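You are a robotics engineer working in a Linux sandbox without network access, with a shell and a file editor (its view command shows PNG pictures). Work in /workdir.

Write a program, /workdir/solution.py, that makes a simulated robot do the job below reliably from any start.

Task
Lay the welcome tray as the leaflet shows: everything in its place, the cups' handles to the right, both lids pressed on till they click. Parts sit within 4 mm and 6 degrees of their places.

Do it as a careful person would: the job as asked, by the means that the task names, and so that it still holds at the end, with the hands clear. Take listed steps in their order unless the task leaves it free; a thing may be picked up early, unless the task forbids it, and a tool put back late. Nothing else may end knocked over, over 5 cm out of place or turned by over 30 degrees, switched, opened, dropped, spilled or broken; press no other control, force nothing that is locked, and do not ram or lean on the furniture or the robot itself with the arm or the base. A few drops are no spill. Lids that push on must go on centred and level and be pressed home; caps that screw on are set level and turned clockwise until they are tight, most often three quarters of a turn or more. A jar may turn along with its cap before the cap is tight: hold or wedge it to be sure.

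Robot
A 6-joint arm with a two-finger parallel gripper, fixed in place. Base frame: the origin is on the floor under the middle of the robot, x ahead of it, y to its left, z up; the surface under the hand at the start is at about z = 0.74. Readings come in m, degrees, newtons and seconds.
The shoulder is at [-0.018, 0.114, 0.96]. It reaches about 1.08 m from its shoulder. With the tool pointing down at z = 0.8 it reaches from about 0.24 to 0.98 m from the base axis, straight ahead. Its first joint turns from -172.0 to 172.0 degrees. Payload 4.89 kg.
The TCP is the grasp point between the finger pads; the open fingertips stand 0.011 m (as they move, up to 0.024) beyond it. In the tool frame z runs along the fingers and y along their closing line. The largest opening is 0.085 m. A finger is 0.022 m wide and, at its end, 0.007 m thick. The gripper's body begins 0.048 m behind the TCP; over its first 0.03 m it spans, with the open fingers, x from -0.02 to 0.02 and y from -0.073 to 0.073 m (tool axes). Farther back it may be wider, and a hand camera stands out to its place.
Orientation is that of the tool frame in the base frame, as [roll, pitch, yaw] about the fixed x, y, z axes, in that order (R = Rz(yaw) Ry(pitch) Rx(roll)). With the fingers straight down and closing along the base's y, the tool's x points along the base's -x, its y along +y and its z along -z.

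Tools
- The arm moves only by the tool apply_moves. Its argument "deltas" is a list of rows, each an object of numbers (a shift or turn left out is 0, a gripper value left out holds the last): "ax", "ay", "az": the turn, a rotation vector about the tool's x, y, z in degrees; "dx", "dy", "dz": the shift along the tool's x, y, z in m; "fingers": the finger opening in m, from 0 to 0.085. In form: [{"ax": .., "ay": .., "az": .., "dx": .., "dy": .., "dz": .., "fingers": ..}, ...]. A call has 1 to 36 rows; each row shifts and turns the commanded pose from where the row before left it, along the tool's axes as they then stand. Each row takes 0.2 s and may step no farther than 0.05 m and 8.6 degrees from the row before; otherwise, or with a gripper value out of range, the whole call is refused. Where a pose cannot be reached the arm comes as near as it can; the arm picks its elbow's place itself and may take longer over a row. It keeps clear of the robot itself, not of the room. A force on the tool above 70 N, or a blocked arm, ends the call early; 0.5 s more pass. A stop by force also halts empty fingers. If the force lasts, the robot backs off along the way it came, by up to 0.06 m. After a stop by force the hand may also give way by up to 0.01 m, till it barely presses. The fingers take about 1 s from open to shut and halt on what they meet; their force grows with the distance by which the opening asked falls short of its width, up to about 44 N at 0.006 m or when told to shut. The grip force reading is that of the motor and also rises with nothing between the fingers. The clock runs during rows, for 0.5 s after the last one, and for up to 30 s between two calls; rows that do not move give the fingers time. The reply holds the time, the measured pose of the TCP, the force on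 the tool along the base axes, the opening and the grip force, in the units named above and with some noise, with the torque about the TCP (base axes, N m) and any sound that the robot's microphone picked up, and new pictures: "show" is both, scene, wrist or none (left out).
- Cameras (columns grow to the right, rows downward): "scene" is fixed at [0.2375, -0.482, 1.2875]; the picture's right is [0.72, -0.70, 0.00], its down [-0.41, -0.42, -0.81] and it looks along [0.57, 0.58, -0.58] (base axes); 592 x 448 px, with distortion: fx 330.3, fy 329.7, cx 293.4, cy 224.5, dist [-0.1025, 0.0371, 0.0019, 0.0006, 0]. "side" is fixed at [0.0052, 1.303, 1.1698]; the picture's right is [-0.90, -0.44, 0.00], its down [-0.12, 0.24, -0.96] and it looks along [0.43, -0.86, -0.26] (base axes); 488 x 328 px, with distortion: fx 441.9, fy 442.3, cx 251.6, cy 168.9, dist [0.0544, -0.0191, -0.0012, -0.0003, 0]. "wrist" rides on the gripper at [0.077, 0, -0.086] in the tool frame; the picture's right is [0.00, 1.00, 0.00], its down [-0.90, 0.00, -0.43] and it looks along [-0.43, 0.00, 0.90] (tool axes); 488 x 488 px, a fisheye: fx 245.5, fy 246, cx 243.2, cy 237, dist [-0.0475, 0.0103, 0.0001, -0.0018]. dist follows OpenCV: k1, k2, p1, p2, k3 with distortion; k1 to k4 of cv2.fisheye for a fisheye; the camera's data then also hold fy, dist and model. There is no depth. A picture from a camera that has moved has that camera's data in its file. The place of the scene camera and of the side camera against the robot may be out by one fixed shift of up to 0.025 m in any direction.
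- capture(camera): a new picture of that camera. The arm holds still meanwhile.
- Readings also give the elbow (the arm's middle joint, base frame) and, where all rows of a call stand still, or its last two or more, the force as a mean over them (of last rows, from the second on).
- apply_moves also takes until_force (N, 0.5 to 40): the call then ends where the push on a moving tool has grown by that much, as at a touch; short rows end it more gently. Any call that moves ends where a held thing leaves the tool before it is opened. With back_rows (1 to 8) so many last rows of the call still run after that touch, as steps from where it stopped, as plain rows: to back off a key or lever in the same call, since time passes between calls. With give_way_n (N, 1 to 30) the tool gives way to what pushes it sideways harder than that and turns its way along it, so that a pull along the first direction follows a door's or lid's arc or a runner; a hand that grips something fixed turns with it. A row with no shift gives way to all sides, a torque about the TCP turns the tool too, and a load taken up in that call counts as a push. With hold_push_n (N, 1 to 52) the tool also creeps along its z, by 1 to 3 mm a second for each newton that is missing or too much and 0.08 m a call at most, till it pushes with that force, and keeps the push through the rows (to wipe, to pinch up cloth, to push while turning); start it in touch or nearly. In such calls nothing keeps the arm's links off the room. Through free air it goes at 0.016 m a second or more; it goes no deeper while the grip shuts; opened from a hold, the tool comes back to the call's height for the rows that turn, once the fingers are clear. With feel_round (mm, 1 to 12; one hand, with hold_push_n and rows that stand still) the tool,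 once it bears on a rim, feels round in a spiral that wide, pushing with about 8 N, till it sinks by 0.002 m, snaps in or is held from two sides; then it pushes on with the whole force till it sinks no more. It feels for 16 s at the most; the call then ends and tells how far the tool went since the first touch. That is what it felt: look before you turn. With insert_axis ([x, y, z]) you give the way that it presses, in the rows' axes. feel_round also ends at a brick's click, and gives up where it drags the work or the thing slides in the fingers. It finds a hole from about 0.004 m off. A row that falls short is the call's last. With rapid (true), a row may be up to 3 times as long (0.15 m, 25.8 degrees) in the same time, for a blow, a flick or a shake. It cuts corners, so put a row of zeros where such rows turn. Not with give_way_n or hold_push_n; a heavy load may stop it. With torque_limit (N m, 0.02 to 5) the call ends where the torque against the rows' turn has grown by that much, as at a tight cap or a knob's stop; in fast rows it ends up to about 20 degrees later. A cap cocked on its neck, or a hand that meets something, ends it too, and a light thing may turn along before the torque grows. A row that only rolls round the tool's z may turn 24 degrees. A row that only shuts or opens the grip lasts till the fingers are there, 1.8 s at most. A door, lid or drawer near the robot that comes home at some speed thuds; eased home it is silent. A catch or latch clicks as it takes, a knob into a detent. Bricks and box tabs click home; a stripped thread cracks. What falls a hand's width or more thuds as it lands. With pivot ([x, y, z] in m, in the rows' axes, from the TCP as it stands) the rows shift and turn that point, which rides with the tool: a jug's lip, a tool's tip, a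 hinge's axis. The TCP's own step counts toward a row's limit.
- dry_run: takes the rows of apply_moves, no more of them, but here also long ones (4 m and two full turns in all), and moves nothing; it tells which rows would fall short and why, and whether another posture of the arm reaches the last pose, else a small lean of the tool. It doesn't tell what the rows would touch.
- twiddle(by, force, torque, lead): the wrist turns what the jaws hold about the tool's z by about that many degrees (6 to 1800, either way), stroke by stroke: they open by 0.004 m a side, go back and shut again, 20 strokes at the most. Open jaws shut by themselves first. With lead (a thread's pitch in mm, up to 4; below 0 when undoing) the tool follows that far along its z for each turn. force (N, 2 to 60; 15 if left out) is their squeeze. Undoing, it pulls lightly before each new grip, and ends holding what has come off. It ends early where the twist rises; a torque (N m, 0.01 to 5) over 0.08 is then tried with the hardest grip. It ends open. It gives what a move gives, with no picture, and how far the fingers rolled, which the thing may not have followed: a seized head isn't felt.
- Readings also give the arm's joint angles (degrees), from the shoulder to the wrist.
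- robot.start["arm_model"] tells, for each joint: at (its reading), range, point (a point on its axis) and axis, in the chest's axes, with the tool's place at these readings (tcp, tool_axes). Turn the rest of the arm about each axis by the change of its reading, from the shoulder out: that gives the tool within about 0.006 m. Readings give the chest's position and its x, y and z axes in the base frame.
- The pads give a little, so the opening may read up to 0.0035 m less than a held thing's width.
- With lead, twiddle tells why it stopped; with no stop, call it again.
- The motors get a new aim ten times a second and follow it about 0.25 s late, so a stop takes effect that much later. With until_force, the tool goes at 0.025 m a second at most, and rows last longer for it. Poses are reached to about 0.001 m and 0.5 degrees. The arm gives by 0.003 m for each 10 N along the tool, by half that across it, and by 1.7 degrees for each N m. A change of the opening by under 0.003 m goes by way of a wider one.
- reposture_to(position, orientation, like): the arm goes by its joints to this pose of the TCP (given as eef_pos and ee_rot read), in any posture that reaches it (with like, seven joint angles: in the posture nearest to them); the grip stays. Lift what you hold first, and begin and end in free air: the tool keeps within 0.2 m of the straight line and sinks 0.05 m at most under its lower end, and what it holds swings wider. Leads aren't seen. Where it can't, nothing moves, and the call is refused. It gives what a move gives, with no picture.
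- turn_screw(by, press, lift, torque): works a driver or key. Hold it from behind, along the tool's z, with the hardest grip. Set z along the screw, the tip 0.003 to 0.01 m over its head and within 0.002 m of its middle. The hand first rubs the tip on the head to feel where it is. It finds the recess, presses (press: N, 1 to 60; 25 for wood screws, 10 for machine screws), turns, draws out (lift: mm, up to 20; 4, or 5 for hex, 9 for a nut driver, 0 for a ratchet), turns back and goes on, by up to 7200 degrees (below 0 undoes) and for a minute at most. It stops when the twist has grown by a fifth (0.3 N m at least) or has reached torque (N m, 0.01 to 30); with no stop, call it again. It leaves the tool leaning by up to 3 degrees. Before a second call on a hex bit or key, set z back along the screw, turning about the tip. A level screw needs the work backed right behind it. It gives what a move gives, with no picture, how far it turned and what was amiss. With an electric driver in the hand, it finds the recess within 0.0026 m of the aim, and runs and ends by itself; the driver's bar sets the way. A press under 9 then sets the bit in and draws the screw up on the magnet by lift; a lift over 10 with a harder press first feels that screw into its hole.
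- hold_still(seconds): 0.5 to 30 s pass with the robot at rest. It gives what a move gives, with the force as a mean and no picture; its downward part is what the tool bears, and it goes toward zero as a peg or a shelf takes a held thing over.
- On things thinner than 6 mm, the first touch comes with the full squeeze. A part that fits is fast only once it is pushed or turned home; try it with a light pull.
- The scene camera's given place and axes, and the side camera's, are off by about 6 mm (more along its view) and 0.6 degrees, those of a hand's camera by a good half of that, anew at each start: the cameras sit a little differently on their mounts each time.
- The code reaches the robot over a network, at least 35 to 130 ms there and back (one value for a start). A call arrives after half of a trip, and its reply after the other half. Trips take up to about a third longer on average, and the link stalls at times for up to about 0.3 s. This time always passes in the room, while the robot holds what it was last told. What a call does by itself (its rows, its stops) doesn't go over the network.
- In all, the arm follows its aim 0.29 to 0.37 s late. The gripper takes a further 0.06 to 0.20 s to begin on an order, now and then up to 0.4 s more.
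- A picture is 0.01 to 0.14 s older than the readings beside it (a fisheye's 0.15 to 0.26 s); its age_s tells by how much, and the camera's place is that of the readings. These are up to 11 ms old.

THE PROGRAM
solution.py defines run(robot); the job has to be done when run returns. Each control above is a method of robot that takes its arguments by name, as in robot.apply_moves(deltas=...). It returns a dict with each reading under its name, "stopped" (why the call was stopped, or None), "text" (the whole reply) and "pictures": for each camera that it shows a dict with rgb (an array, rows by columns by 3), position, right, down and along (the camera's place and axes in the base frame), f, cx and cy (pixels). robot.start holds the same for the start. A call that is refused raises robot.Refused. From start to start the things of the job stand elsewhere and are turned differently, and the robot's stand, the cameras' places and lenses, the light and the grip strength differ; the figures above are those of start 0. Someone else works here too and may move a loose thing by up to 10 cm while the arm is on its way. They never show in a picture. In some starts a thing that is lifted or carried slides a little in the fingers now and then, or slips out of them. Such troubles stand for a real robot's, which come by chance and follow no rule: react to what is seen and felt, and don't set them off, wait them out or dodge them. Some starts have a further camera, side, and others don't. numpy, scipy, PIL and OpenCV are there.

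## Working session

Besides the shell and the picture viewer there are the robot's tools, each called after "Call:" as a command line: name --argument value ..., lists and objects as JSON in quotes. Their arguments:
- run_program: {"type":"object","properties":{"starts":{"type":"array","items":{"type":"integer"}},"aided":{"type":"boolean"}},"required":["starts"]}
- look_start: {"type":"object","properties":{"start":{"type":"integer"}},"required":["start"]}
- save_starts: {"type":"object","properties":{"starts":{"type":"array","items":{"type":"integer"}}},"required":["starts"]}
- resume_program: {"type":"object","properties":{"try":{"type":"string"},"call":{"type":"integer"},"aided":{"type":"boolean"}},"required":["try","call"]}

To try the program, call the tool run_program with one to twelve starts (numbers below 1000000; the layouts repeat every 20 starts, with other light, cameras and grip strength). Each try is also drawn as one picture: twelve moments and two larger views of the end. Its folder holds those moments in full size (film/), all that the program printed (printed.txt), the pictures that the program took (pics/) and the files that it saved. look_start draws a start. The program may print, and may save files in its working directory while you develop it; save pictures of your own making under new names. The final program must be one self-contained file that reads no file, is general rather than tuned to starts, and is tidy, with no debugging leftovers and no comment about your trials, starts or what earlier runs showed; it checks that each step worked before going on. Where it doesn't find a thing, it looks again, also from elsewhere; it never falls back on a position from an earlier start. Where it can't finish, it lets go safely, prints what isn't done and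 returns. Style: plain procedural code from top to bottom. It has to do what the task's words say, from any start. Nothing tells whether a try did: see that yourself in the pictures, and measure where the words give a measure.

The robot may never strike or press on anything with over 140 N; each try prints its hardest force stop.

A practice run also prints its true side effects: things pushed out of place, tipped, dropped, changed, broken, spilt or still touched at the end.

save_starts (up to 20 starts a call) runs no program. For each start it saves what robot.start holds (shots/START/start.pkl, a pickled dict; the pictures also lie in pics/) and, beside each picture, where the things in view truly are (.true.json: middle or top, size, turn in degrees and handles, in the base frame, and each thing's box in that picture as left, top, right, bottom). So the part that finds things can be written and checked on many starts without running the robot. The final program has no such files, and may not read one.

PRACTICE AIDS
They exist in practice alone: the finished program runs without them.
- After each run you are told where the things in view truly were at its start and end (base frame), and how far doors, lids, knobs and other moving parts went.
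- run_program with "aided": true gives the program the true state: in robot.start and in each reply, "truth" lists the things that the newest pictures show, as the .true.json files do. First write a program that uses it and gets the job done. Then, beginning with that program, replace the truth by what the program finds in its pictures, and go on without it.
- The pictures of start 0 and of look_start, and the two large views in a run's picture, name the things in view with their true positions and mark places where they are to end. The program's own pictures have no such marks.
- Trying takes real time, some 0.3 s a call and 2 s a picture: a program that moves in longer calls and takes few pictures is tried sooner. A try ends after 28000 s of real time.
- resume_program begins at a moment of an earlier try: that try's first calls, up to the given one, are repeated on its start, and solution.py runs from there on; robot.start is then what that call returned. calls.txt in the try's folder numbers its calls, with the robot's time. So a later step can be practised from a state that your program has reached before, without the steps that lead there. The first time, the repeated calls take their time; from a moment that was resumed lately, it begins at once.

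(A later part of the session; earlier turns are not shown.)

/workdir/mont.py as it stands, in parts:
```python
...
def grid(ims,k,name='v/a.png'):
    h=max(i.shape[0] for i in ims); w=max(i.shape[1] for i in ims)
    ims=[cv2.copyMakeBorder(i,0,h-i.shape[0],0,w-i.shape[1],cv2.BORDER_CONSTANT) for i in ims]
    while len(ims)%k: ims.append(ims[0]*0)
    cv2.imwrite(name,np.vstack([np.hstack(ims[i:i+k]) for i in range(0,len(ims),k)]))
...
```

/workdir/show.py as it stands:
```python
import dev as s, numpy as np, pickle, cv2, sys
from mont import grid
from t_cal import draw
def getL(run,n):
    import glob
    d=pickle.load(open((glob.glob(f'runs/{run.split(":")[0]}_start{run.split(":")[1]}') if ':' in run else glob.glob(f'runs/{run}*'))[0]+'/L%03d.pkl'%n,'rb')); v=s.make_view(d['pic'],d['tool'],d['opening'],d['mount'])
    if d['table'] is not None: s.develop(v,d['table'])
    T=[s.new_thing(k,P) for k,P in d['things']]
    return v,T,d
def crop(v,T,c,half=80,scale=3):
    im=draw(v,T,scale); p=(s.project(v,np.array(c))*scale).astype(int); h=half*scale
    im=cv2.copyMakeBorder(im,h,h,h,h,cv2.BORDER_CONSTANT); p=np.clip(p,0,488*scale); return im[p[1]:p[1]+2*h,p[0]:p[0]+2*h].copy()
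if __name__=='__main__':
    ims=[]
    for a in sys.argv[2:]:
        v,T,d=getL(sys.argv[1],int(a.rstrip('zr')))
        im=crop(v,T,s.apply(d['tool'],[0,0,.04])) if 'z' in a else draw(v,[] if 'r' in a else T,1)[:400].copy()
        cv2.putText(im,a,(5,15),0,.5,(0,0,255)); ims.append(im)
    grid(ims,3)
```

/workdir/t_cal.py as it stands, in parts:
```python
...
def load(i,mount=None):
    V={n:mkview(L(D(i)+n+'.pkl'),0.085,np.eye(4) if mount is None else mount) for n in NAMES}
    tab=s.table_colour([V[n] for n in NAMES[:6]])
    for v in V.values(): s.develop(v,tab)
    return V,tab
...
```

Call:
run_program --starts '[44,45,46,47,48,49,50,51,56,63]'

```text
start 44: the program ran to its end; ended at 867 s after 452 calls; force stops 0; side effects: none; picture: runs/023_start44/film.png
truly, at the start (base frame, m): walnut tray middle [0.704, 0.131, 0.753], turned -90.0 degrees; tea rack middle [0.705, 0.446, 0.758], turned -94.0 degrees; divider middle [0.619, 0.559, 0.771], turned -90.0 degrees; divider middle [0.619, 0.511, 0.771], turned -90.0 degrees; red tea pack middle [0.806, 0.625, 0.776], turned -171.0 degrees; green tea pack middle [0.725, 0.582, 0.776], turned -111.0 degrees; yellow tea pack middle [0.895, 0.507, 0.776], turned -178.0 degrees; brown coffee canister middle [0.696, -0.315, 0.77], turned -8.0 degrees; white sugar canister middle [0.706, -0.128, 0.77], turned -86.0 degrees; teal cup middle [0.838, -0.158, 0.776], turned 124.0 degrees; wood-handled spoon middle [0.582, -0.198, 0.754], turned -90.0 degrees; teal cup middle [0.896, -0.266, 0.776], turned 168.0 degrees; wood-handled spoon middle [0.582, -0.242, 0.754], turned -90.0 degrees; milk portion middle [0.484, 0.03, 0.754], turned -141.0 degrees; milk portion middle [0.495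, 0.174, 0.754], turned -33.0 degrees; milk portion middle [0.804, 0.446, 0.754], turned 40.0 degrees
truly, at the end (base frame, m): walnut tray middle [0.704, 0.131, 0.753], turned -90.0 degrees; tea rack middle [0.794, 0.22, 0.766], turned -90.0 degrees; divider middle [0.794, 0.195, 0.779], turned -90.0 degrees; divider middle [0.794, 0.245, 0.779], turned -89.0 degrees; red tea pack middle [0.794, 0.271, 0.788], turned -90.0 degrees; green tea pack middle [0.794, 0.22, 0.788], turned -90.0 degrees; yellow tea pack middle [0.795, 0.169, 0.788], turned -90.0 degrees; brown coffee canister middle [0.794, 0.081, 0.778], turned 23.0 degrees; white sugar canister middle [0.795, -0.003, 0.778], turned -71.0 degrees; teal cup middle [0.628, 0.251, 0.784], turned -90.0 degrees; wood-handled spoon middle [0.635, 0.17, 0.766], turned -90.0 degrees; teal cup middle [0.63, 0.077, 0.784], turned -90.0 degrees; wood-handled spoon middle [0.638, -0.009, 0.766], turned -90.0 degrees; milk portion middle [0.719, 0.266, 0.762], turned -110.0 degrees; milk portion middle [0.721, 0.176, 0.762], turned -33.0 degrees; milk portion middle [0.722, -0.003, 0.762], turned 11.0 degrees
red pack: the fingers missed it
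The tray is laid.

start 45: the program ran to its end; ended at 793 s after 429 calls; force stops 0; side effects: none; picture: runs/023_start45/film.png
truly, at the start (base frame, m): walnut tray middle [0.631, 0.153, 0.753], turned -92.0 degrees; tea rack middle [0.752, 0.484, 0.758], turned -176.0 degrees; divider middle [0.619, 0.559, 0.771], turned -90.0 degrees; divider middle [0.619, 0.511, 0.771], turned -90.0 degrees; red tea pack middle [0.541, 0.566, 0.776], turned 1.0 degrees; green tea pack middle [0.886, 0.574, 0.776], turned 178.0 degrees; yellow tea pack middle [0.583, 0.454, 0.776], turned 151.0 degrees; brown coffee canister middle [0.74, -0.267, 0.77], turned 143.0 degrees; white sugar canister middle [0.546, -0.339, 0.77], turned 157.0 degrees; teal cup middle [0.796, -0.115, 0.776], turned -73.0 degrees; wood-handled spoon middle [0.582, -0.198, 0.754], turned -90.0 degrees; teal cup middle [0.931, -0.226, 0.776], turned -134.0 degrees; wood-handled spoon middle [0.582, -0.242, 0.754], turned -90.0 degrees; milk portion middle [0.85, 0.641, 0.754], turned 83.0 degrees; milk portion middle [0.824, 0.381, 0.754], turned -85.0 degrees; milk portion middle [0.647, 0.389, 0.754], turned 86.0 degrees
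truly, at the end (base frame, m): walnut tray middle [0.631, 0.153, 0.753], turned -92.0 degrees; tea rack middle [0.723, 0.238, 0.766], turned -92.0 degrees; divider middle [0.723, 0.213, 0.779], turned -92.0 degrees; divider middle [0.724, 0.264, 0.779], turned -92.0 degrees; red tea pack middle [0.724, 0.288, 0.788], turned 88.0 degrees; green tea pack middle [0.724, 0.239, 0.788], turned -92.0 degrees; yellow tea pack middle [0.72, 0.188, 0.788], turned 178.0 degrees; brown coffee canister middle [0.72, 0.101, 0.778], turned 170.0 degrees; white sugar canister middle [0.717, 0.015, 0.778], turned -174.0 degrees; teal cup middle [0.561, 0.276, 0.784], turned -92.0 degrees; wood-handled spoon middle [0.566, 0.195, 0.766], turned -92.0 degrees; teal cup middle [0.554, 0.101, 0.784], turned -92.0 degrees; wood-handled spoon middle [0.559, 0.015, 0.766], turned -92.0 degrees; milk portion middle [0.644, 0.018, 0.762], turned 37.0 degrees; milk portion middle [0.649, 0.199, 0.762], turned -87.0 degrees; milk portion middle [0.652, 0.287, 0.762], turned 69.0 degrees
divider: something has been moved
The tray is laid.

start 46: the program ran to its end; ended at 763 s after 409 calls; force stops 0; side effects: none; picture: runs/023_start46/film.png
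truly, at the start (base frame, m): walnut tray middle [0.579, 0.149, 0.753], turned -91.0 degrees; tea rack middle [0.624, 0.464, 0.758], turned -86.0 degrees; divider middle [0.519, 0.559, 0.771], turned -90.0 degrees; divider middle [0.519, 0.511, 0.771], turned -90.0 degrees; red tea pack middle [0.813, 0.63, 0.776], turned 6.0 degrees; green tea pack middle [0.543, 0.403, 0.776], turned 79.0 degrees; yellow tea pack middle [0.726, 0.562, 0.776], turned -18.0 degrees; brown coffee canister middle [0.755, -0.27, 0.77], turned 141.0 degrees; white sugar canister middle [0.52, -0.355, 0.77], turned -30.0 degrees; teal cup middle [0.745, -0.119, 0.776], turned 174.0 degrees; wood-handled spoon middle [0.482, -0.198, 0.754], turned -90.0 degrees; teal cup middle [0.651, -0.235, 0.776], turned 40.0 degrees; wood-handled spoon middle [0.482, -0.242, 0.754], turned -90.0 degrees; milk portion middle [0.706, 0.647, 0.754], turned -4.0 degrees; milk portion middle [0.465, 0.396, 0.754], turned 129.0 degrees; milk portion middle [0.602, 0.604, 0.754], turned -132.0 degrees
truly, at the end (base frame, m): walnut tray middle [0.579, 0.149, 0.753], turned -91.0 degrees; tea rack middle [0.67, 0.236, 0.766], turned -91.0 degrees; divider middle [0.67, 0.211, 0.779], turned -90.0 degrees; divider middle [0.67, 0.261, 0.779], turned -91.0 degrees; red tea pack middle [0.67, 0.287, 0.788], turned 89.0 degrees; green tea pack middle [0.67, 0.236, 0.788], turned 179.0 degrees; yellow tea pack middle [0.669, 0.185, 0.788], turned -1.0 degrees; brown coffee canister middle [0.668, 0.097, 0.778], turned 170.0 degrees; white sugar canister middle [0.667, 0.013, 0.778], turned 0.0 degrees; teal cup middle [0.504, 0.096, 0.784], turned -91.0 degrees; wood-handled spoon middle [0.513, 0.189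, 0.766], turned -90.0 degrees; teal cup middle [0.506, 0.27, 0.784], turned -90.0 degrees; wood-handled spoon middle [0.51, 0.01, 0.766], turned -91.0 degrees; milk portion middle [0.593, 0.013, 0.762], turned -50.0 degrees; milk portion middle [0.598, 0.283, 0.762], turned 114.0 degrees; milk portion middle [0.596, 0.104, 0.762], turned -177.0 degrees
The tray is laid.

start 47: the program ran to its end; ended at 784 s after 431 calls; force stops 0; side effects: none; picture: runs/023_start47/film.png
truly, at the start (base frame, m): walnut tray middle [0.639, 0.199, 0.753], turned -92.0 degrees; tea rack middle [0.671, 0.553, 0.758], turned -92.0 degrees; divider middle [0.569, 0.609, 0.771], turned -90.0 degrees; divider middle [0.569, 0.561, 0.771], turned -90.0 degrees; red tea pack middle [0.829, 0.567, 0.776], turned 130.0 degrees; green tea pack middle [0.826, 0.472, 0.776], turned -3.0 degrees; yellow tea pack middle [0.651, 0.723, 0.776], turned -82.0 degrees; brown coffee canister middle [0.674, -0.237, 0.77], turned -117.0 degrees; white sugar canister middle [0.703, -0.084, 0.77], turned 74.0 degrees; teal cup middle [0.875, -0.091, 0.776], turned 30.0 degrees; wood-handled spoon middle [0.532, -0.148, 0.754], turned -90.0 degrees; teal cup middle [0.813, -0.211, 0.776], turned -116.0 degrees; wood-handled spoon middle [0.532, -0.192, 0.754], turned -90.0 degrees; milk portion middle [0.479, 0.64, 0.754], turned -168.0 degrees; milk portion middle [0.481, 0.573, 0.754], turned 17.0 degrees; milk portion middle [0.458, 0.241, 0.754], turned 61.0 degrees
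truly, at the end (base frame, m): walnut tray middle [0.639, 0.199, 0.753], turned -92.0 degrees; tea rack middle [0.732, 0.284, 0.766], turned -92.0 degrees; divider middle [0.731, 0.259, 0.779], turned -92.0 degrees; divider middle [0.733, 0.308, 0.779], turned -92.0 degrees; red tea pack middle [0.733, 0.333, 0.788], turned 178.0 degrees; green tea pack middle [0.732, 0.285, 0.788], turned 88.0 degrees; yellow tea pack middle [0.73, 0.234, 0.788], turned -2.0 degrees; brown coffee canister middle [0.729, 0.146, 0.778], turned -89.0 degrees; white sugar canister middle [0.725, 0.06, 0.778], turned 87.0 degrees; teal cup middle [0.563, 0.147, 0.784], turned -92.0 degrees; wood-handled spoon middle [0.575, 0.242, 0.766], turned -92.0 degrees; teal cup middle [0.569, 0.322, 0.784], turned -92.0 degrees; wood-handled spoon middle [0.568, 0.062, 0.766], turned -92.0 degrees; milk portion middle [0.655, 0.154, 0.762], turned 146.0 degrees; milk portion middle [0.658, 0.242, 0.762], turned -15.0 degrees; milk portion middle [0.66, 0.333, 0.762], turned 59.0 degrees
lid: the fingers missed it
The tray is laid.

start 48: the program ran to its end; ended at 920 s after 514 calls; force stops 0; side effects: none; picture: runs/023_start48/film.png
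truly, at the start (base frame, m): walnut tray middle [0.524, 0.1, 0.753], turned -90.0 degrees; tea rack middle [0.591, 0.37, 0.758], turned -174.0 degrees; divider middle [0.469, 0.509, 0.771], turned -90.0 degrees; divider middle [0.469, 0.461, 0.771], turned -90.0 degrees; red tea pack middle [0.697, 0.45, 0.776], turned 112.0 degrees; green tea pack middle [0.468, 0.343, 0.776], turned -2.0 degrees; yellow tea pack middle [0.788, 0.528, 0.776], turned 141.0 degrees; brown coffee canister middle [0.595, -0.321, 0.77], turned 47.0 degrees; white sugar canister middle [0.555, -0.162, 0.77], turned -90.0 degrees; teal cup middle [0.638, -0.163, 0.776], turned -69.0 degrees; wood-handled spoon middle [0.447, -0.248, 0.754], turned -93.0 degrees; teal cup middle [0.808, -0.256, 0.776], turned -39.0 degrees; wood-handled spoon middle [0.432, -0.292, 0.754], turned -90.0 degrees; milk portion middle [0.47, 0.419, 0.754], turned -13.0 degrees; milk portion middle [0.322, 0.297, 0.754], turned 54.0 degrees; milk portion middle [0.384, 0.394, 0.754], turned -129.0 degrees
truly, at the end (base frame, m): walnut tray middle [0.524, 0.1, 0.753], turned -90.0 degrees; tea rack middle [0.613, 0.189, 0.766], turned -90.0 degrees; divider middle [0.613, 0.165, 0.779], turned -90.0 degrees; divider middle [0.614, 0.214, 0.779], turned -90.0 degrees; red tea pack middle [0.612, 0.237, 0.788], turned 179.0 degrees; green tea pack middle [0.613, 0.188, 0.788], turned 90.0 degrees; yellow tea pack middle [0.613, 0.139, 0.788], turned 180.0 degrees; brown coffee canister middle [0.615, 0.048, 0.778], turned 79.0 degrees; white sugar canister middle [0.613, -0.034, 0.778], turned -74.0 degrees; teal cup middle [0.448, 0.222, 0.784], turned -92.0 degrees; wood-handled spoon middle [0.453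, 0.14, 0.766], turned -89.0 degrees; teal cup middle [0.45, 0.047, 0.784], turned -91.0 degrees; wood-handled spoon middle [0.457, -0.04, 0.766], turned -90.0 degrees; milk portion middle [0.541, 0.055, 0.762], turned -117.0 degrees; milk portion middle [0.54, 0.235, 0.762], turned 39.0 degrees; milk portion middle [0.54, 0.145, 0.762], turned -159.0 degrees
red pack: something has been moved
yellow pack: it slipped out of the fingers
coffee canister: something has shifted
spoon: the fingers missed it
The tray is laid.

start 49: the program ran to its end; ended at 839 s after 459 calls; force stops 0; side effects: none; picture: runs/023_start49/film.png
truly, at the start (base frame, m): walnut tray middle [0.678, 0.0, 0.753], turned 179.0 degrees; tea rack middle [0.709, 0.389, 0.758], turned -98.0 degrees; divider middle [0.619, 0.459, 0.771], turned -90.0 degrees; divider middle [0.619, 0.411, 0.771], turned -90.0 degrees; red tea pack middle [0.967, 0.309, 0.776], turned -52.0 degrees; green tea pack middle [0.831, 0.348, 0.776], turned 163.0 degrees; yellow tea pack middle [0.756, 0.241, 0.776], turned 125.0 degrees; brown coffee canister middle [0.721, -0.204, 0.77], turned 64.0 degrees; white sugar canister middle [0.635, -0.42, 0.77], turned -31.0 degrees; teal cup middle [0.821, -0.228, 0.776], turned -155.0 degrees; wood-handled spoon middle [0.582, -0.298, 0.754], turned -90.0 degrees; teal cup middle [0.801, -0.379, 0.776], turned -11.0 degrees; wood-handled spoon middle [0.582, -0.342, 0.754], turned -90.0 degrees; milk portion middle [0.516, 0.516, 0.754], turned -173.0 degrees; milk portion middle [0.653, 0.221, 0.754], turned -9.0 degrees; milk portion middle [0.701, 0.56, 0.754], turned 29.0 degrees
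truly, at the end (base frame, m): walnut tray middle [0.678, 0.0, 0.753], turned 179.0 degrees; tea rack middle [0.764, -0.091, 0.766], turned 178.0 degrees; divider middle [0.739, -0.09, 0.779], turned 178.0 degrees; divider middle [0.79, -0.092, 0.779], turned 178.0 degrees; red tea pack middle [0.815, -0.094, 0.788], turned -92.0 degrees; green tea pack middle [0.763, -0.092, 0.788], turned 178.0 degrees; yellow tea pack middle [0.714, -0.089, 0.788], turned 88.0 degrees; brown coffee canister middle [0.627, -0.089, 0.778], turned 77.0 degrees; white sugar canister middle [0.54, -0.086, 0.778], turned -17.0 degrees; teal cup middle [0.8, 0.071, 0.784], turned 178.0 degrees; wood-handled spoon middle [0.719, 0.064, 0.766], turned 179.0 degrees; teal cup middle [0.627, 0.076, 0.784], turned 180.0 degrees; wood-handled spoon middle [0.54, 0.068, 0.766], turned 179.0 degrees; milk portion middle [0.631, -0.016, 0.762], turned 111.0 degrees; milk portion middle [0.723, -0.018, 0.762], turned -85.0 degrees; milk portion middle [0.542, -0.014, 0.762], turned -47.0 degrees
rack: it slipped out of the fingers
The tray is laid.

start 50: the program ran to its end; ended at 732 s after 400 calls; force stops 0; side effects: none; picture: runs/023_start50/film.png
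truly, at the start (base frame, m): walnut tray middle [0.624, 0.15, 0.753], turned -90.0 degrees; tea rack middle [0.669, 0.649, 0.758], turned 102.0 degrees; divider middle [0.569, 0.559, 0.771], turned -90.0 degrees; divider middle [0.569, 0.511, 0.771], turned -90.0 degrees; red tea pack middle [0.808, 0.6, 0.776], turned 163.0 degrees; green tea pack middle [0.528, 0.391, 0.776], turned -116.0 degrees; yellow tea pack middle [0.954, 0.465, 0.776], turned -93.0 degrees; brown coffee canister middle [0.721, -0.184, 0.77], turned -174.0 degrees; white sugar canister middle [0.487, -0.362, 0.77], turned 74.0 degrees; teal cup middle [0.82, -0.164, 0.776], turned 77.0 degrees; wood-handled spoon middle [0.532, -0.198, 0.754], turned -90.0 degrees; teal cup middle [0.587, -0.325, 0.776], turned 171.0 degrees; wood-handled spoon middle [0.532, -0.242, 0.754], turned -90.0 degrees; milk portion middle [0.813, 0.45, 0.754], turned -45.0 degrees; milk portion middle [0.668, 0.42, 0.754], turned -1.0 degrees; milk portion middle [0.678, 0.507, 0.754], turned -91.0 degrees
truly, at the end (base frame, m): walnut tray middle [0.624, 0.15, 0.753], turned -90.0 degrees; tea rack middle [0.714, 0.237, 0.766], turned 90.0 degrees; divider middle [0.715, 0.212, 0.779], turned -90.0 degrees; divider middle [0.715, 0.262, 0.779], turned -90.0 degrees; red tea pack middle [0.713, 0.287, 0.788], turned 180.0 degrees; green tea pack middle [0.715, 0.237, 0.788], turned -90.0 degrees; yellow tea pack middle [0.714, 0.189, 0.788], turned 0.0 degrees; brown coffee canister middle [0.714, 0.099, 0.778], turned -144.0 degrees; white sugar canister middle [0.714, 0.014, 0.778], turned 119.0 degrees; teal cup middle [0.549, 0.096, 0.784], turned -91.0 degrees; wood-handled spoon middle [0.557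, 0.19, 0.766], turned -90.0 degrees; teal cup middle [0.55, 0.271, 0.784], turned -91.0 degrees; wood-handled spoon middle [0.558, 0.011, 0.766], turned -90.0 degrees; milk portion middle [0.64, 0.015, 0.762], turned -73.0 degrees; milk portion middle [0.64, 0.195, 0.762], turned -33.0 degrees; milk portion middle [0.642, 0.106, 0.762], turned -122.0 degrees
The tray is laid.

start 51: the program ran to its end; ended at 745 s after 421 calls; force stops 0; side effects: none; picture: runs/023_start51/film.png
truly, at the start (base frame, m): walnut tray middle [0.553, 0.074, 0.753], turned -100.0 degrees; tea rack middle [0.676, 0.595, 0.758], turned -5.0 degrees; divider middle [0.469, 0.459, 0.771], turned -90.0 degrees; divider middle [0.469, 0.411, 0.771], turned -90.0 degrees; red tea pack middle [0.617, 0.357, 0.776], turned -109.0 degrees; green tea pack middle [0.454, 0.557, 0.776], turned 78.0 degrees; yellow tea pack middle [0.401, 0.346, 0.776], turned -74.0 degrees; brown coffee canister middle [0.503, -0.48, 0.77], turned -109.0 degrees; white sugar canister middle [0.674, -0.186, 0.77], turned -94.0 degrees; teal cup middle [0.781, -0.238, 0.776], turned 152.0 degrees; wood-handled spoon middle [0.432, -0.298, 0.754], turned -90.0 degrees; teal cup middle [0.669, -0.395, 0.776], turned 163.0 degrees; wood-handled spoon middle [0.432, -0.342, 0.754], turned -90.0 degrees; milk portion middle [0.634, 0.47, 0.754], turned 139.0 degrees; milk portion middle [0.369, 0.484, 0.754], turned 25.0 degrees; milk portion middle [0.527, 0.509, 0.754], turned 64.0 degrees
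truly, at the end (base frame, m): walnut tray middle [0.553, 0.074, 0.753], turned -100.0 degrees; tea rack middle [0.657, 0.144, 0.766], turned 80.0 degrees; divider middle [0.654, 0.119, 0.779], turned -100.0 degrees; divider middle [0.661, 0.169, 0.779], turned -100.0 degrees; red tea pack middle [0.667, 0.193, 0.788], turned -11.0 degrees; green tea pack middle [0.657, 0.144, 0.788], turned 80.0 degrees; yellow tea pack middle [0.648, 0.094, 0.788], turned -10.0 degrees; brown coffee canister middle [0.633, 0.008, 0.778], turned -58.0 degrees; white sugar canister middle [0.619, -0.075, 0.778], turned -90.0 degrees; teal cup middle [0.469, 0.034, 0.784], turned -100.0 degrees; wood-handled spoon middle [0.497, 0.124, 0.766], turned -100.0 degrees; teal cup middle [0.501, 0.207, 0.784], turned -101.0 degrees; wood-handled spoon middle [0.463, -0.051, 0.766], turned -100.0 degrees; milk portion middle [0.546, -0.062, 0.762], turned 84.0 degrees; milk portion middle [0.578, 0.116, 0.762], turned -15.0 degrees; milk portion middle [0.562, 0.027, 0.762], turned 24.0 degrees
The tray is laid.

start 56: the program ran to its end; ended at 772 s after 440 calls; force stops 0; side effects: none; picture: runs/023_start56/film.png
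truly, at the start (base frame, m): walnut tray middle [0.603, 0.091, 0.753], turned -88.0 degrees; tea rack middle [0.655, 0.431, 0.758], turned 108.0 degrees; divider middle [0.519, 0.509, 0.771], turned -90.0 degrees; divider middle [0.519, 0.461, 0.771], turned -90.0 degrees; red tea pack middle [0.876, 0.425, 0.776], turned -155.0 degrees; green tea pack middle [0.786, 0.4, 0.776], turned 139.0 degrees; yellow tea pack middle [0.707, 0.589, 0.776], turned -35.0 degrees; brown coffee canister middle [0.791, -0.156, 0.77], turned 106.0 degrees; white sugar canister middle [0.47, -0.398, 0.77], turned -13.0 degrees; teal cup middle [0.612, -0.199, 0.776], turned -74.0 degrees; wood-handled spoon middle [0.482, -0.248, 0.754], turned -90.0 degrees; teal cup middle [0.656, -0.362, 0.776], turned -9.0 degrees; wood-handled spoon middle [0.482, -0.292, 0.754], turned -90.0 degrees; milk portion middle [0.408, 0.164, 0.754], turned -7.0 degrees; milk portion middle [0.464, 0.608, 0.754], turned 142.0 degrees; milk portion middle [0.541, 0.389, 0.754], turned -29.0 degrees
truly, at the end (base frame, m): walnut tray middle [0.603, 0.091, 0.753], turned -88.0 degrees; tea rack middle [0.691, 0.182, 0.766], turned 92.0 degrees; divider middle [0.693, 0.157, 0.779], turned -88.0 degrees; divider middle [0.692, 0.207, 0.779], turned -88.0 degrees; red tea pack middle [0.689, 0.232, 0.788], turned -88.0 degrees; green tea pack middle [0.692, 0.182, 0.788], turned -178.0 degrees; yellow tea pack middle [0.693, 0.131, 0.788], turned -179.0 degrees; brown coffee canister middle [0.695, 0.043, 0.778], turned 107.0 degrees; white sugar canister middle [0.699, -0.04, 0.778], turned 34.0 degrees; teal cup middle [0.524, 0.211, 0.784], turned -89.0 degrees; wood-handled spoon middle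 [0.534, 0.129, 0.766], turned -88.0 degrees; teal cup middle [0.53, 0.035, 0.784], turned -89.0 degrees; wood-handled spoon middle [0.541, -0.05, 0.766], turned -88.0 degrees; milk portion middle [0.615, 0.226, 0.762], turned 9.0 degrees; milk portion middle [0.623, -0.042, 0.762], turned 84.0 degrees; milk portion middle [0.622, 0.048, 0.762], turned -71.0 degrees
The tray is laid.

start 63: the program ran to its end; ended at 848 s after 471 calls; force stops 0; side effects: none; picture: runs/023_start63/film.png
truly, at the start (base frame, m): walnut tray middle [0.646, -0.291, 0.753], turned -89.0 degrees; tea rack middle [0.72, 0.025, 0.758], turned -84.0 degrees; divider middle [0.569, 0.109, 0.771], turned -90.0 degrees; divider middle [0.569, 0.061, 0.771], turned -90.0 degrees; red tea pack middle [0.876, 0.168, 0.776], turned 137.0 degrees; green tea pack middle [0.493, -0.057, 0.776], turned -90.0 degrees; yellow tea pack middle [0.638, 0.0, 0.776], turned -137.0 degrees; brown coffee canister middle [0.64, -0.682, 0.77], turned 180.0 degrees; white sugar canister middle [0.43, -0.437, 0.77], turned -73.0 degrees; teal cup middle [0.833, -0.584, 0.776], turned -101.0 degrees; wood-handled spoon middle [0.532, -0.648, 0.754], turned -90.0 degrees; teal cup middle [0.734, -0.664, 0.776], turned 107.0 degrees; wood-handled spoon middle [0.532, -0.692, 0.754], turned -90.0 degrees; milk portion middle [0.861, 0.016, 0.754], turned -150.0 degrees; milk portion middle [0.487, 0.071, 0.754], turned 114.0 degrees; milk portion middle [0.797, 0.064, 0.754], turned 4.0 degrees
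truly, at the end (base frame, m): walnut tray middle [0.646, -0.291, 0.753], turned -89.0 degrees; tea rack middle [0.735, -0.202, 0.766], turned -89.0 degrees; divider middle [0.735, -0.228, 0.779], turned -89.0 degrees; divider middle [0.735, -0.177, 0.779], turned -89.0 degrees; red tea pack middle [0.734, -0.153, 0.788], turned 1.0 degrees; green tea pack middle [0.733, -0.201, 0.788], turned -179.0 degrees; yellow tea pack middle [0.736, -0.252, 0.788], turned -179.0 degrees; brown coffee canister middle [0.737, -0.341, 0.778], turned -167.0 degrees; white sugar canister middle [0.738, -0.426, 0.778], turned -56.0 degrees; teal cup middle [0.571, -0.345, 0.784], turned -89.0 degrees; wood-handled spoon middle [0.578, -0.252, 0.766], turned -89.0 degrees; teal cup middle [0.57, -0.171, 0.784], turned -89.0 degrees; wood-handled spoon middle [0.583, -0.431, 0.766], turned -89.0 degrees; milk portion middle [0.666, -0.426, 0.762], turned -179.0 degrees; milk portion middle [0.661, -0.156, 0.762], turned 99.0 degrees; milk portion middle [0.664, -0.335, 0.762], turned -40.0 degrees
divider: something has been moved
The tray is laid.
```

```bash
cd /workdir; ls runs/023_start44 | grep -v "^L"; ls runs/023_start44/film; cat stats.py | head -30
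```

```text
calls.txt
film
film.png
log.txt
pics
printed.txt
solution.py
00_0s.png
01_37s.png
02_72s.png
03_108s.png
04_154s.png
05_194s.png
06_278s.png
07_348s.png
08_484s.png
09_670s.png
10_744s.png
11_867s.png
import sys,re,glob,collections,numpy as np
run=sys.argv[1]; skip=sys.argv[2:]
first=collections.defaultdict(list); insp=collections.defaultdict(list); slid=[]; loc=collections.defaultdict(list); tray=[]
for f in sorted(glob.glob(f'runs/{run}_start*/log.txt')):
    st=f.split('start')[1].split('/')[0]
    if st in skip: continue
    kind=None;n=0
    for l in open(f):
        if l.startswith('STEP'): kind=l[5:l.index('#')].split()[-1]; n=0; nl=0
        nums=lambda l:[float(x) for x in re.findall(r'-?\d+\.\d+',l[l.index('['):])]
        if l.startswith('  home'):
            if n==0: first[kind].append((st,'True' in l,nums(l)))
            n+=1
        if l.startswith('  inspect'): insp[kind].append((st,'True' in l,nums(l)))
        if 'SLID' in l: slid.append((st,kind,l.strip()))
        if ' locate  ' in l: loc[kind].append(float(re.search(r' (\d\.\d\d) ',l).group(1)))
        if ' tray 0' in l: tray.append(float(re.search(r' (\d\.\d\d) ',l).group(1)))
for k in first:
    a=np.array([x[2] for x in first[k] if x[1]]); i=np.array([x[2] for x in insp[k] if x[1]])
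    print(k,'first ok %d/%d'%(len(a),len(first[k])),'z',a[:,2].min(),a[:,2].max(),'xy max',np.abs(a[:,:2]).max(),'| insp %d/%d'%(len(i),len(insp[k])),'max',np.abs(i).max(0)[[0,1,5]],'| locate min %.2f med %.2f'%(min(loc[k]),np.median(loc[k])))
    print('    blocked',[(x[0],x[2]) for x in first[k] if not x[1]][:12])
print('tray',np.percentile(tray,[0,1,5,50]))
for s in slid[:40]: print(*s)
```

View /workdir/runs/023_start49/film.png

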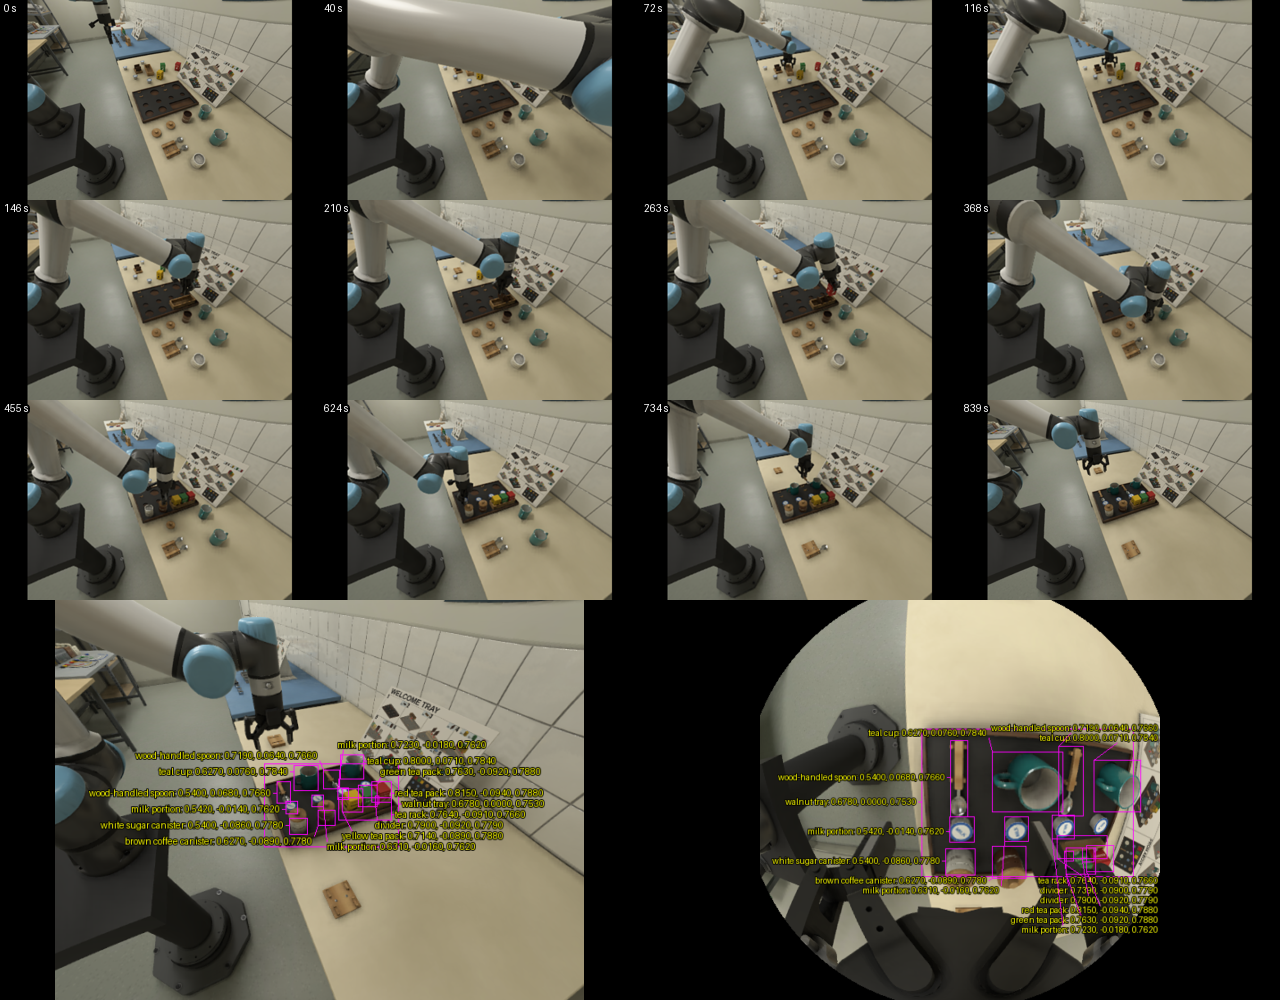

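```bash
cd /workdir && export OMP_NUM_THREADS=1 OPENBLAS_NUM_THREADS=1; ls runs/00[3-7]_start0/ | head -70; ls -la v/*.png | head -30
```

```text
runs/003_start0/:
calls.txt
film.png
leaf0.pkl
leaf1.pkl
leaf2.pkl
left.pkl
printed.txt
right.pkl
solution.py
tray_hi.pkl
tray_lo.pkl

runs/004_start0/:
calls.txt
dv0.pkl
dv1.pkl
dv2.pkl
dv3.pkl
film.png
lf0.pkl
lf1.pkl
lf2.pkl
lf3.pkl
lf4.pkl
lf5.pkl
lf6.pkl
lf7.pkl
lf8.pkl
lf9.pkl
printed.txt
rk0.pkl
rk1.pkl
rk2.pkl
rk3.pkl
solution.py
sp0.pkl
sp1.pkl
sp2.pkl
sp3.pkl
sp4.pkl
sp5.pkl
tr0.pkl
tr1.pkl
tr10.pkl
tr11.pkl
tr2.pkl
tr3.pkl
tr4.pkl
tr5.pkl
tr6.pkl
tr7.pkl
tr8.pkl
tr9.pkl

runs/005_start0/:
calls.txt
film.png
printed.txt
solution.py
tr0.pkl
tr1.pkl
tr10.pkl
tr11.pkl
tr2.pkl
tr3.pkl
tr4.pkl
tr5.pkl
tr6.pkl
tr7.pkl
-rw-r--r-- 1 agent agent  828956 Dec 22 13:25 v/a.png
-rw-r--r-- 1 agent agent  428788 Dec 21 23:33 v/b.png
-rw-r--r-- 1 agent agent 1824586 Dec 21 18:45 v/c.png
-rw-r--r-- 1 agent agent    3728 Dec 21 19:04 v/mask.png
-rw-r--r-- 1 agent agent 2093335 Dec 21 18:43 v/sc0.png
-rw-r--r-- 1 agent agent 2097672 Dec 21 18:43 v/sc12.png
-rw-r--r-- 1 agent agent  744879 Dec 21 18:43 v/sc18.png
-rw-r--r-- 1 agent agent 2127345 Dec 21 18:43 v/sc6.png
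```

```bash
cd /workdir && export OMP_NUM_THREADS=1 OPENBLAS_NUM_THREADS=1 && cat > t72.py <<'E'
from show import *
ims=[]
for i in range(10):
    d=pickle.load(open(f'runs/004_start0/lf{i}.pkl','rb'))
    rgb=(d['pictures']['wrist'] if 'pictures' in d else d)['rgb']; ims.append(cv2.resize(np.ascontiguousarray(rgb[::-1,::-1,::-1]),None,fx=.7,fy=.7,interpolation=cv2.INTER_AREA))
grid(ims,5)
E
python3 t72.py
```

```text
(no output)
```

View /workdir/v/a.png

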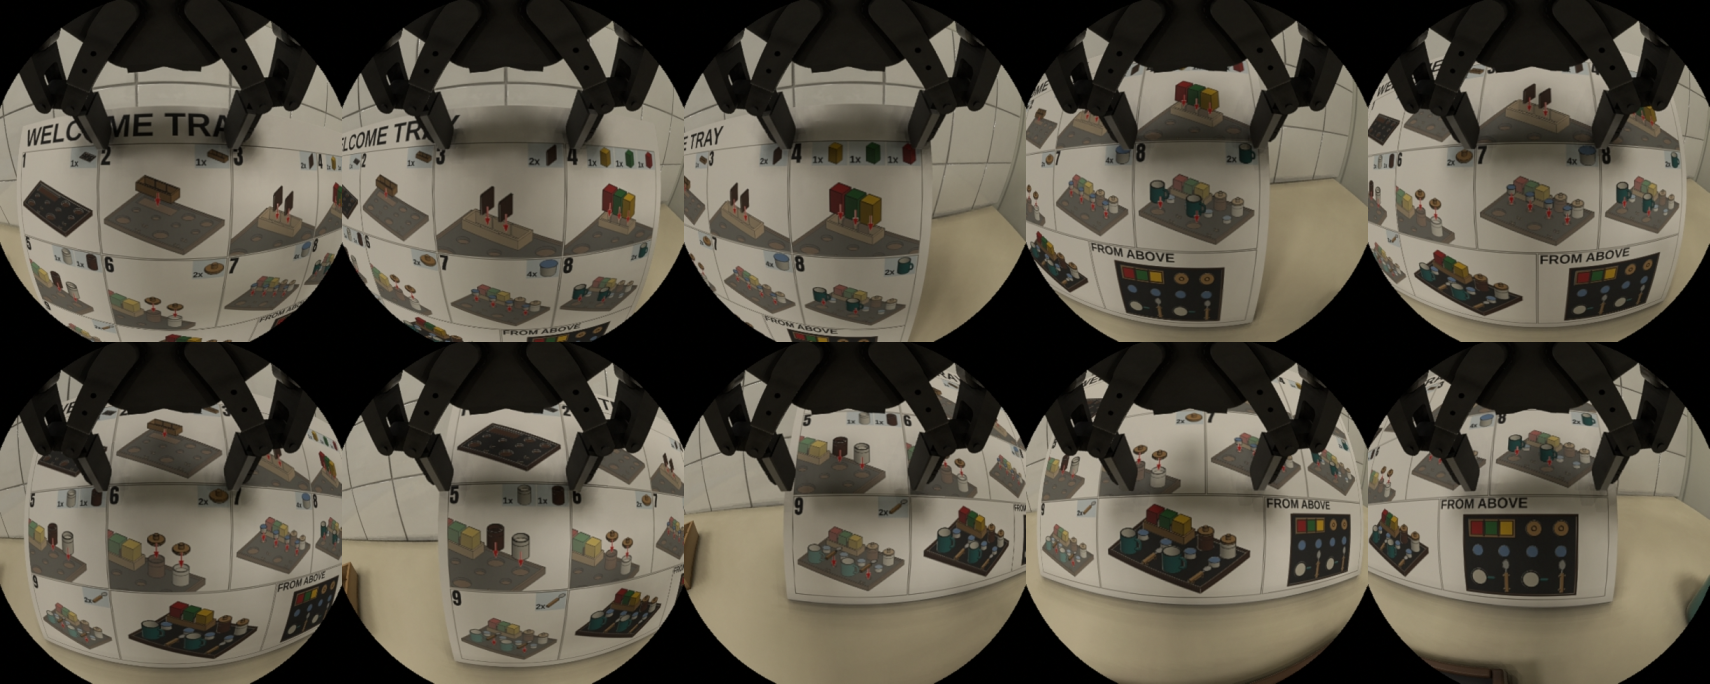

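```bash
cd /workdir && python3 stats.py 023 | cut -c1-330; grep -c "snap\|click" runs/023_start*/log.txt | tr '\n' ' '; grep -h "inspect False\|NO PLAN" runs/023_start*/log.txt | sort | uniq -c
```

```text
rack first ok 9/10 z -0.2 0.5 xy max 1.2 | insp 10/10 max [1.1 1.2 0.4] | locate min 0.70 med 0.82
    blocked [('48', [-1.2, 1.4, 8.8])]
divider first ok 9/20 z -0.3 0.2 xy max 0.9 | insp 20/20 max [1.3 1.2 0.9] | locate min 0.04 med 0.67
    blocked [('44', [1.0, -0.2, 30.3]), ('45', [-0.1, 0.7, 31.9]), ('46', [-0.5, 0.4, 31.6]), ('47', [-0.1, 0.3, 31.7]), ('48', [0.8, 0.5, 31.7]), ('49', [-0.9, 0.1, 31.6]), ('50', [0.0, -1.0, 31.3]), ('51', [0.2, 0.2, 31.3]), ('56', [-1.0, 2.0, 31.6]), ('56', [0.7, -0.9, 31.5]), ('63', [-0.2, -0.3, 31.8])]
pack first ok 28/30 z -0.7 1.1 xy max 1.9 | insp 30/30 max [2.3 1.6 1.6] | locate min 0.06 med 0.89
    blocked [('48', [2.7, -0.2, 31.9]), ('49', [1.8, 0.2, 31.8])]
canister first ok 20/20 z -0.2 0.8 xy max 1.7 | insp 20/20 max [2.  1.2 0.1] | locate min 0.13 med 0.79
    blocked []
lid first ok 19/20 z -2.4 -0.3 xy max 1.9 | insp 20/20 max [1.4 1.8 0.1] | locate min 0.77 med 0.84
    blocked [('63', [-0.3, -0.4, 7.8])]
milk first ok 40/40 z -0.9 0.4 xy max 1.5 | insp 40/40 max [1.1 1.1 0.2] | locate min 0.86 med 0.91
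    blocked []
cup first ok 20/20 z -0.4 3.5 xy max 1.6 | insp 20/20 max [1.2 1.  0.7] | locate min 0.73 med 0.79
    blocked []
spoon first ok 14/21 z -0.1 2.5 xy max 1.5 | insp 21/22 max [1.2 3.  0.7] | locate min 0.00 med 0.84
    blocked [('47', [0.2, -1.1, 7.9]), ('48', [-0.3, -0.0, 5.2]), ('49', [-1.6, -0.0, 7.9]), ('50', [0.8, -2.3, 5.5]), ('51', [-0.9, 0.2, 2.6]), ('56', [0.5, 0.9, 5.3]), ('63', [0.6, -1.1, 3.0])]
tray [0.6  0.63 0.67 0.77]
44 spoon L89 in hand 0.63>0.72 SLID [0.1, -1.8, 1.6] [6.9, 0.0, -0.3]
44 spoon L97 in hand 0.61>0.66 SLID [-0.2, 0.6, 0.1] [2.6, -0.0, 0.3]
47 spoon L85 in hand 0.63>0.73 SLID [-0.0, -1.6, 2.1] [4.0, 0.0, 0.0]
48 spoon L106 in hand 0.56>0.66 SLID [-0.1, 0.8, -0.5] [2.6, 0.2, -0.5]
48 spoon L107 in hand 0.60>0.67 SLID [-0.5, 2.2, -1.5] [-0.9, -0.1, 0.6]
49 spoon L87 in hand 0.63>0.70 SLID [0.2, -1.2, 1.9] [3.4, 0.0, -0.2]
49 spoon L92 in hand 0.58>0.64 SLID [0.2, -0.6, -0.9] [0.7, 0.0, -0.2]
50 spoon L84 in hand 0.68>0.72 SLID [0.2, -1.6, 1.7] [1.2, 0.0, -0.3]
51 pack L35 in hand 0.76>0.87 SLID [-0.3, -0.1, -2.7] [-0.2, -0.1, -0.2]
51 spoon L79 in hand 0.62>0.68 SLID [0.3, -2.0, 2.3] [3.2, 0.0, -0.4]
56 spoon L88 in hand 0.66>0.71 SLID [0.4, 0.6, -0.2] [2.4, 0.1, -0.8]
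63 lid L63 in hand 0.67>0.73 SLID [0.6, -1.4, 0.1] [-3.1, -1.6, -0.1]
63 spoon L95 in hand 0.62>0.69 SLID [-0.1, -2.2, 2.7] [3.8, -0.0, 0.1]
runs/023_start44/log.txt:2 runs/023_start45/log.txt:2 runs/023_start46/log.txt:2 runs/023_start47/log.txt:2 runs/023_start48/log.txt:2 runs/023_start49/log.txt:2 runs/023_start50/log.txt:2 runs/023_start51/log.txt:2 runs/023_start56/log.txt:2 runs/023_start63/log.txt:2       1   inspect False [-0.9, 3.4, -0.2] [0.0, 0.0, 0.2]
```

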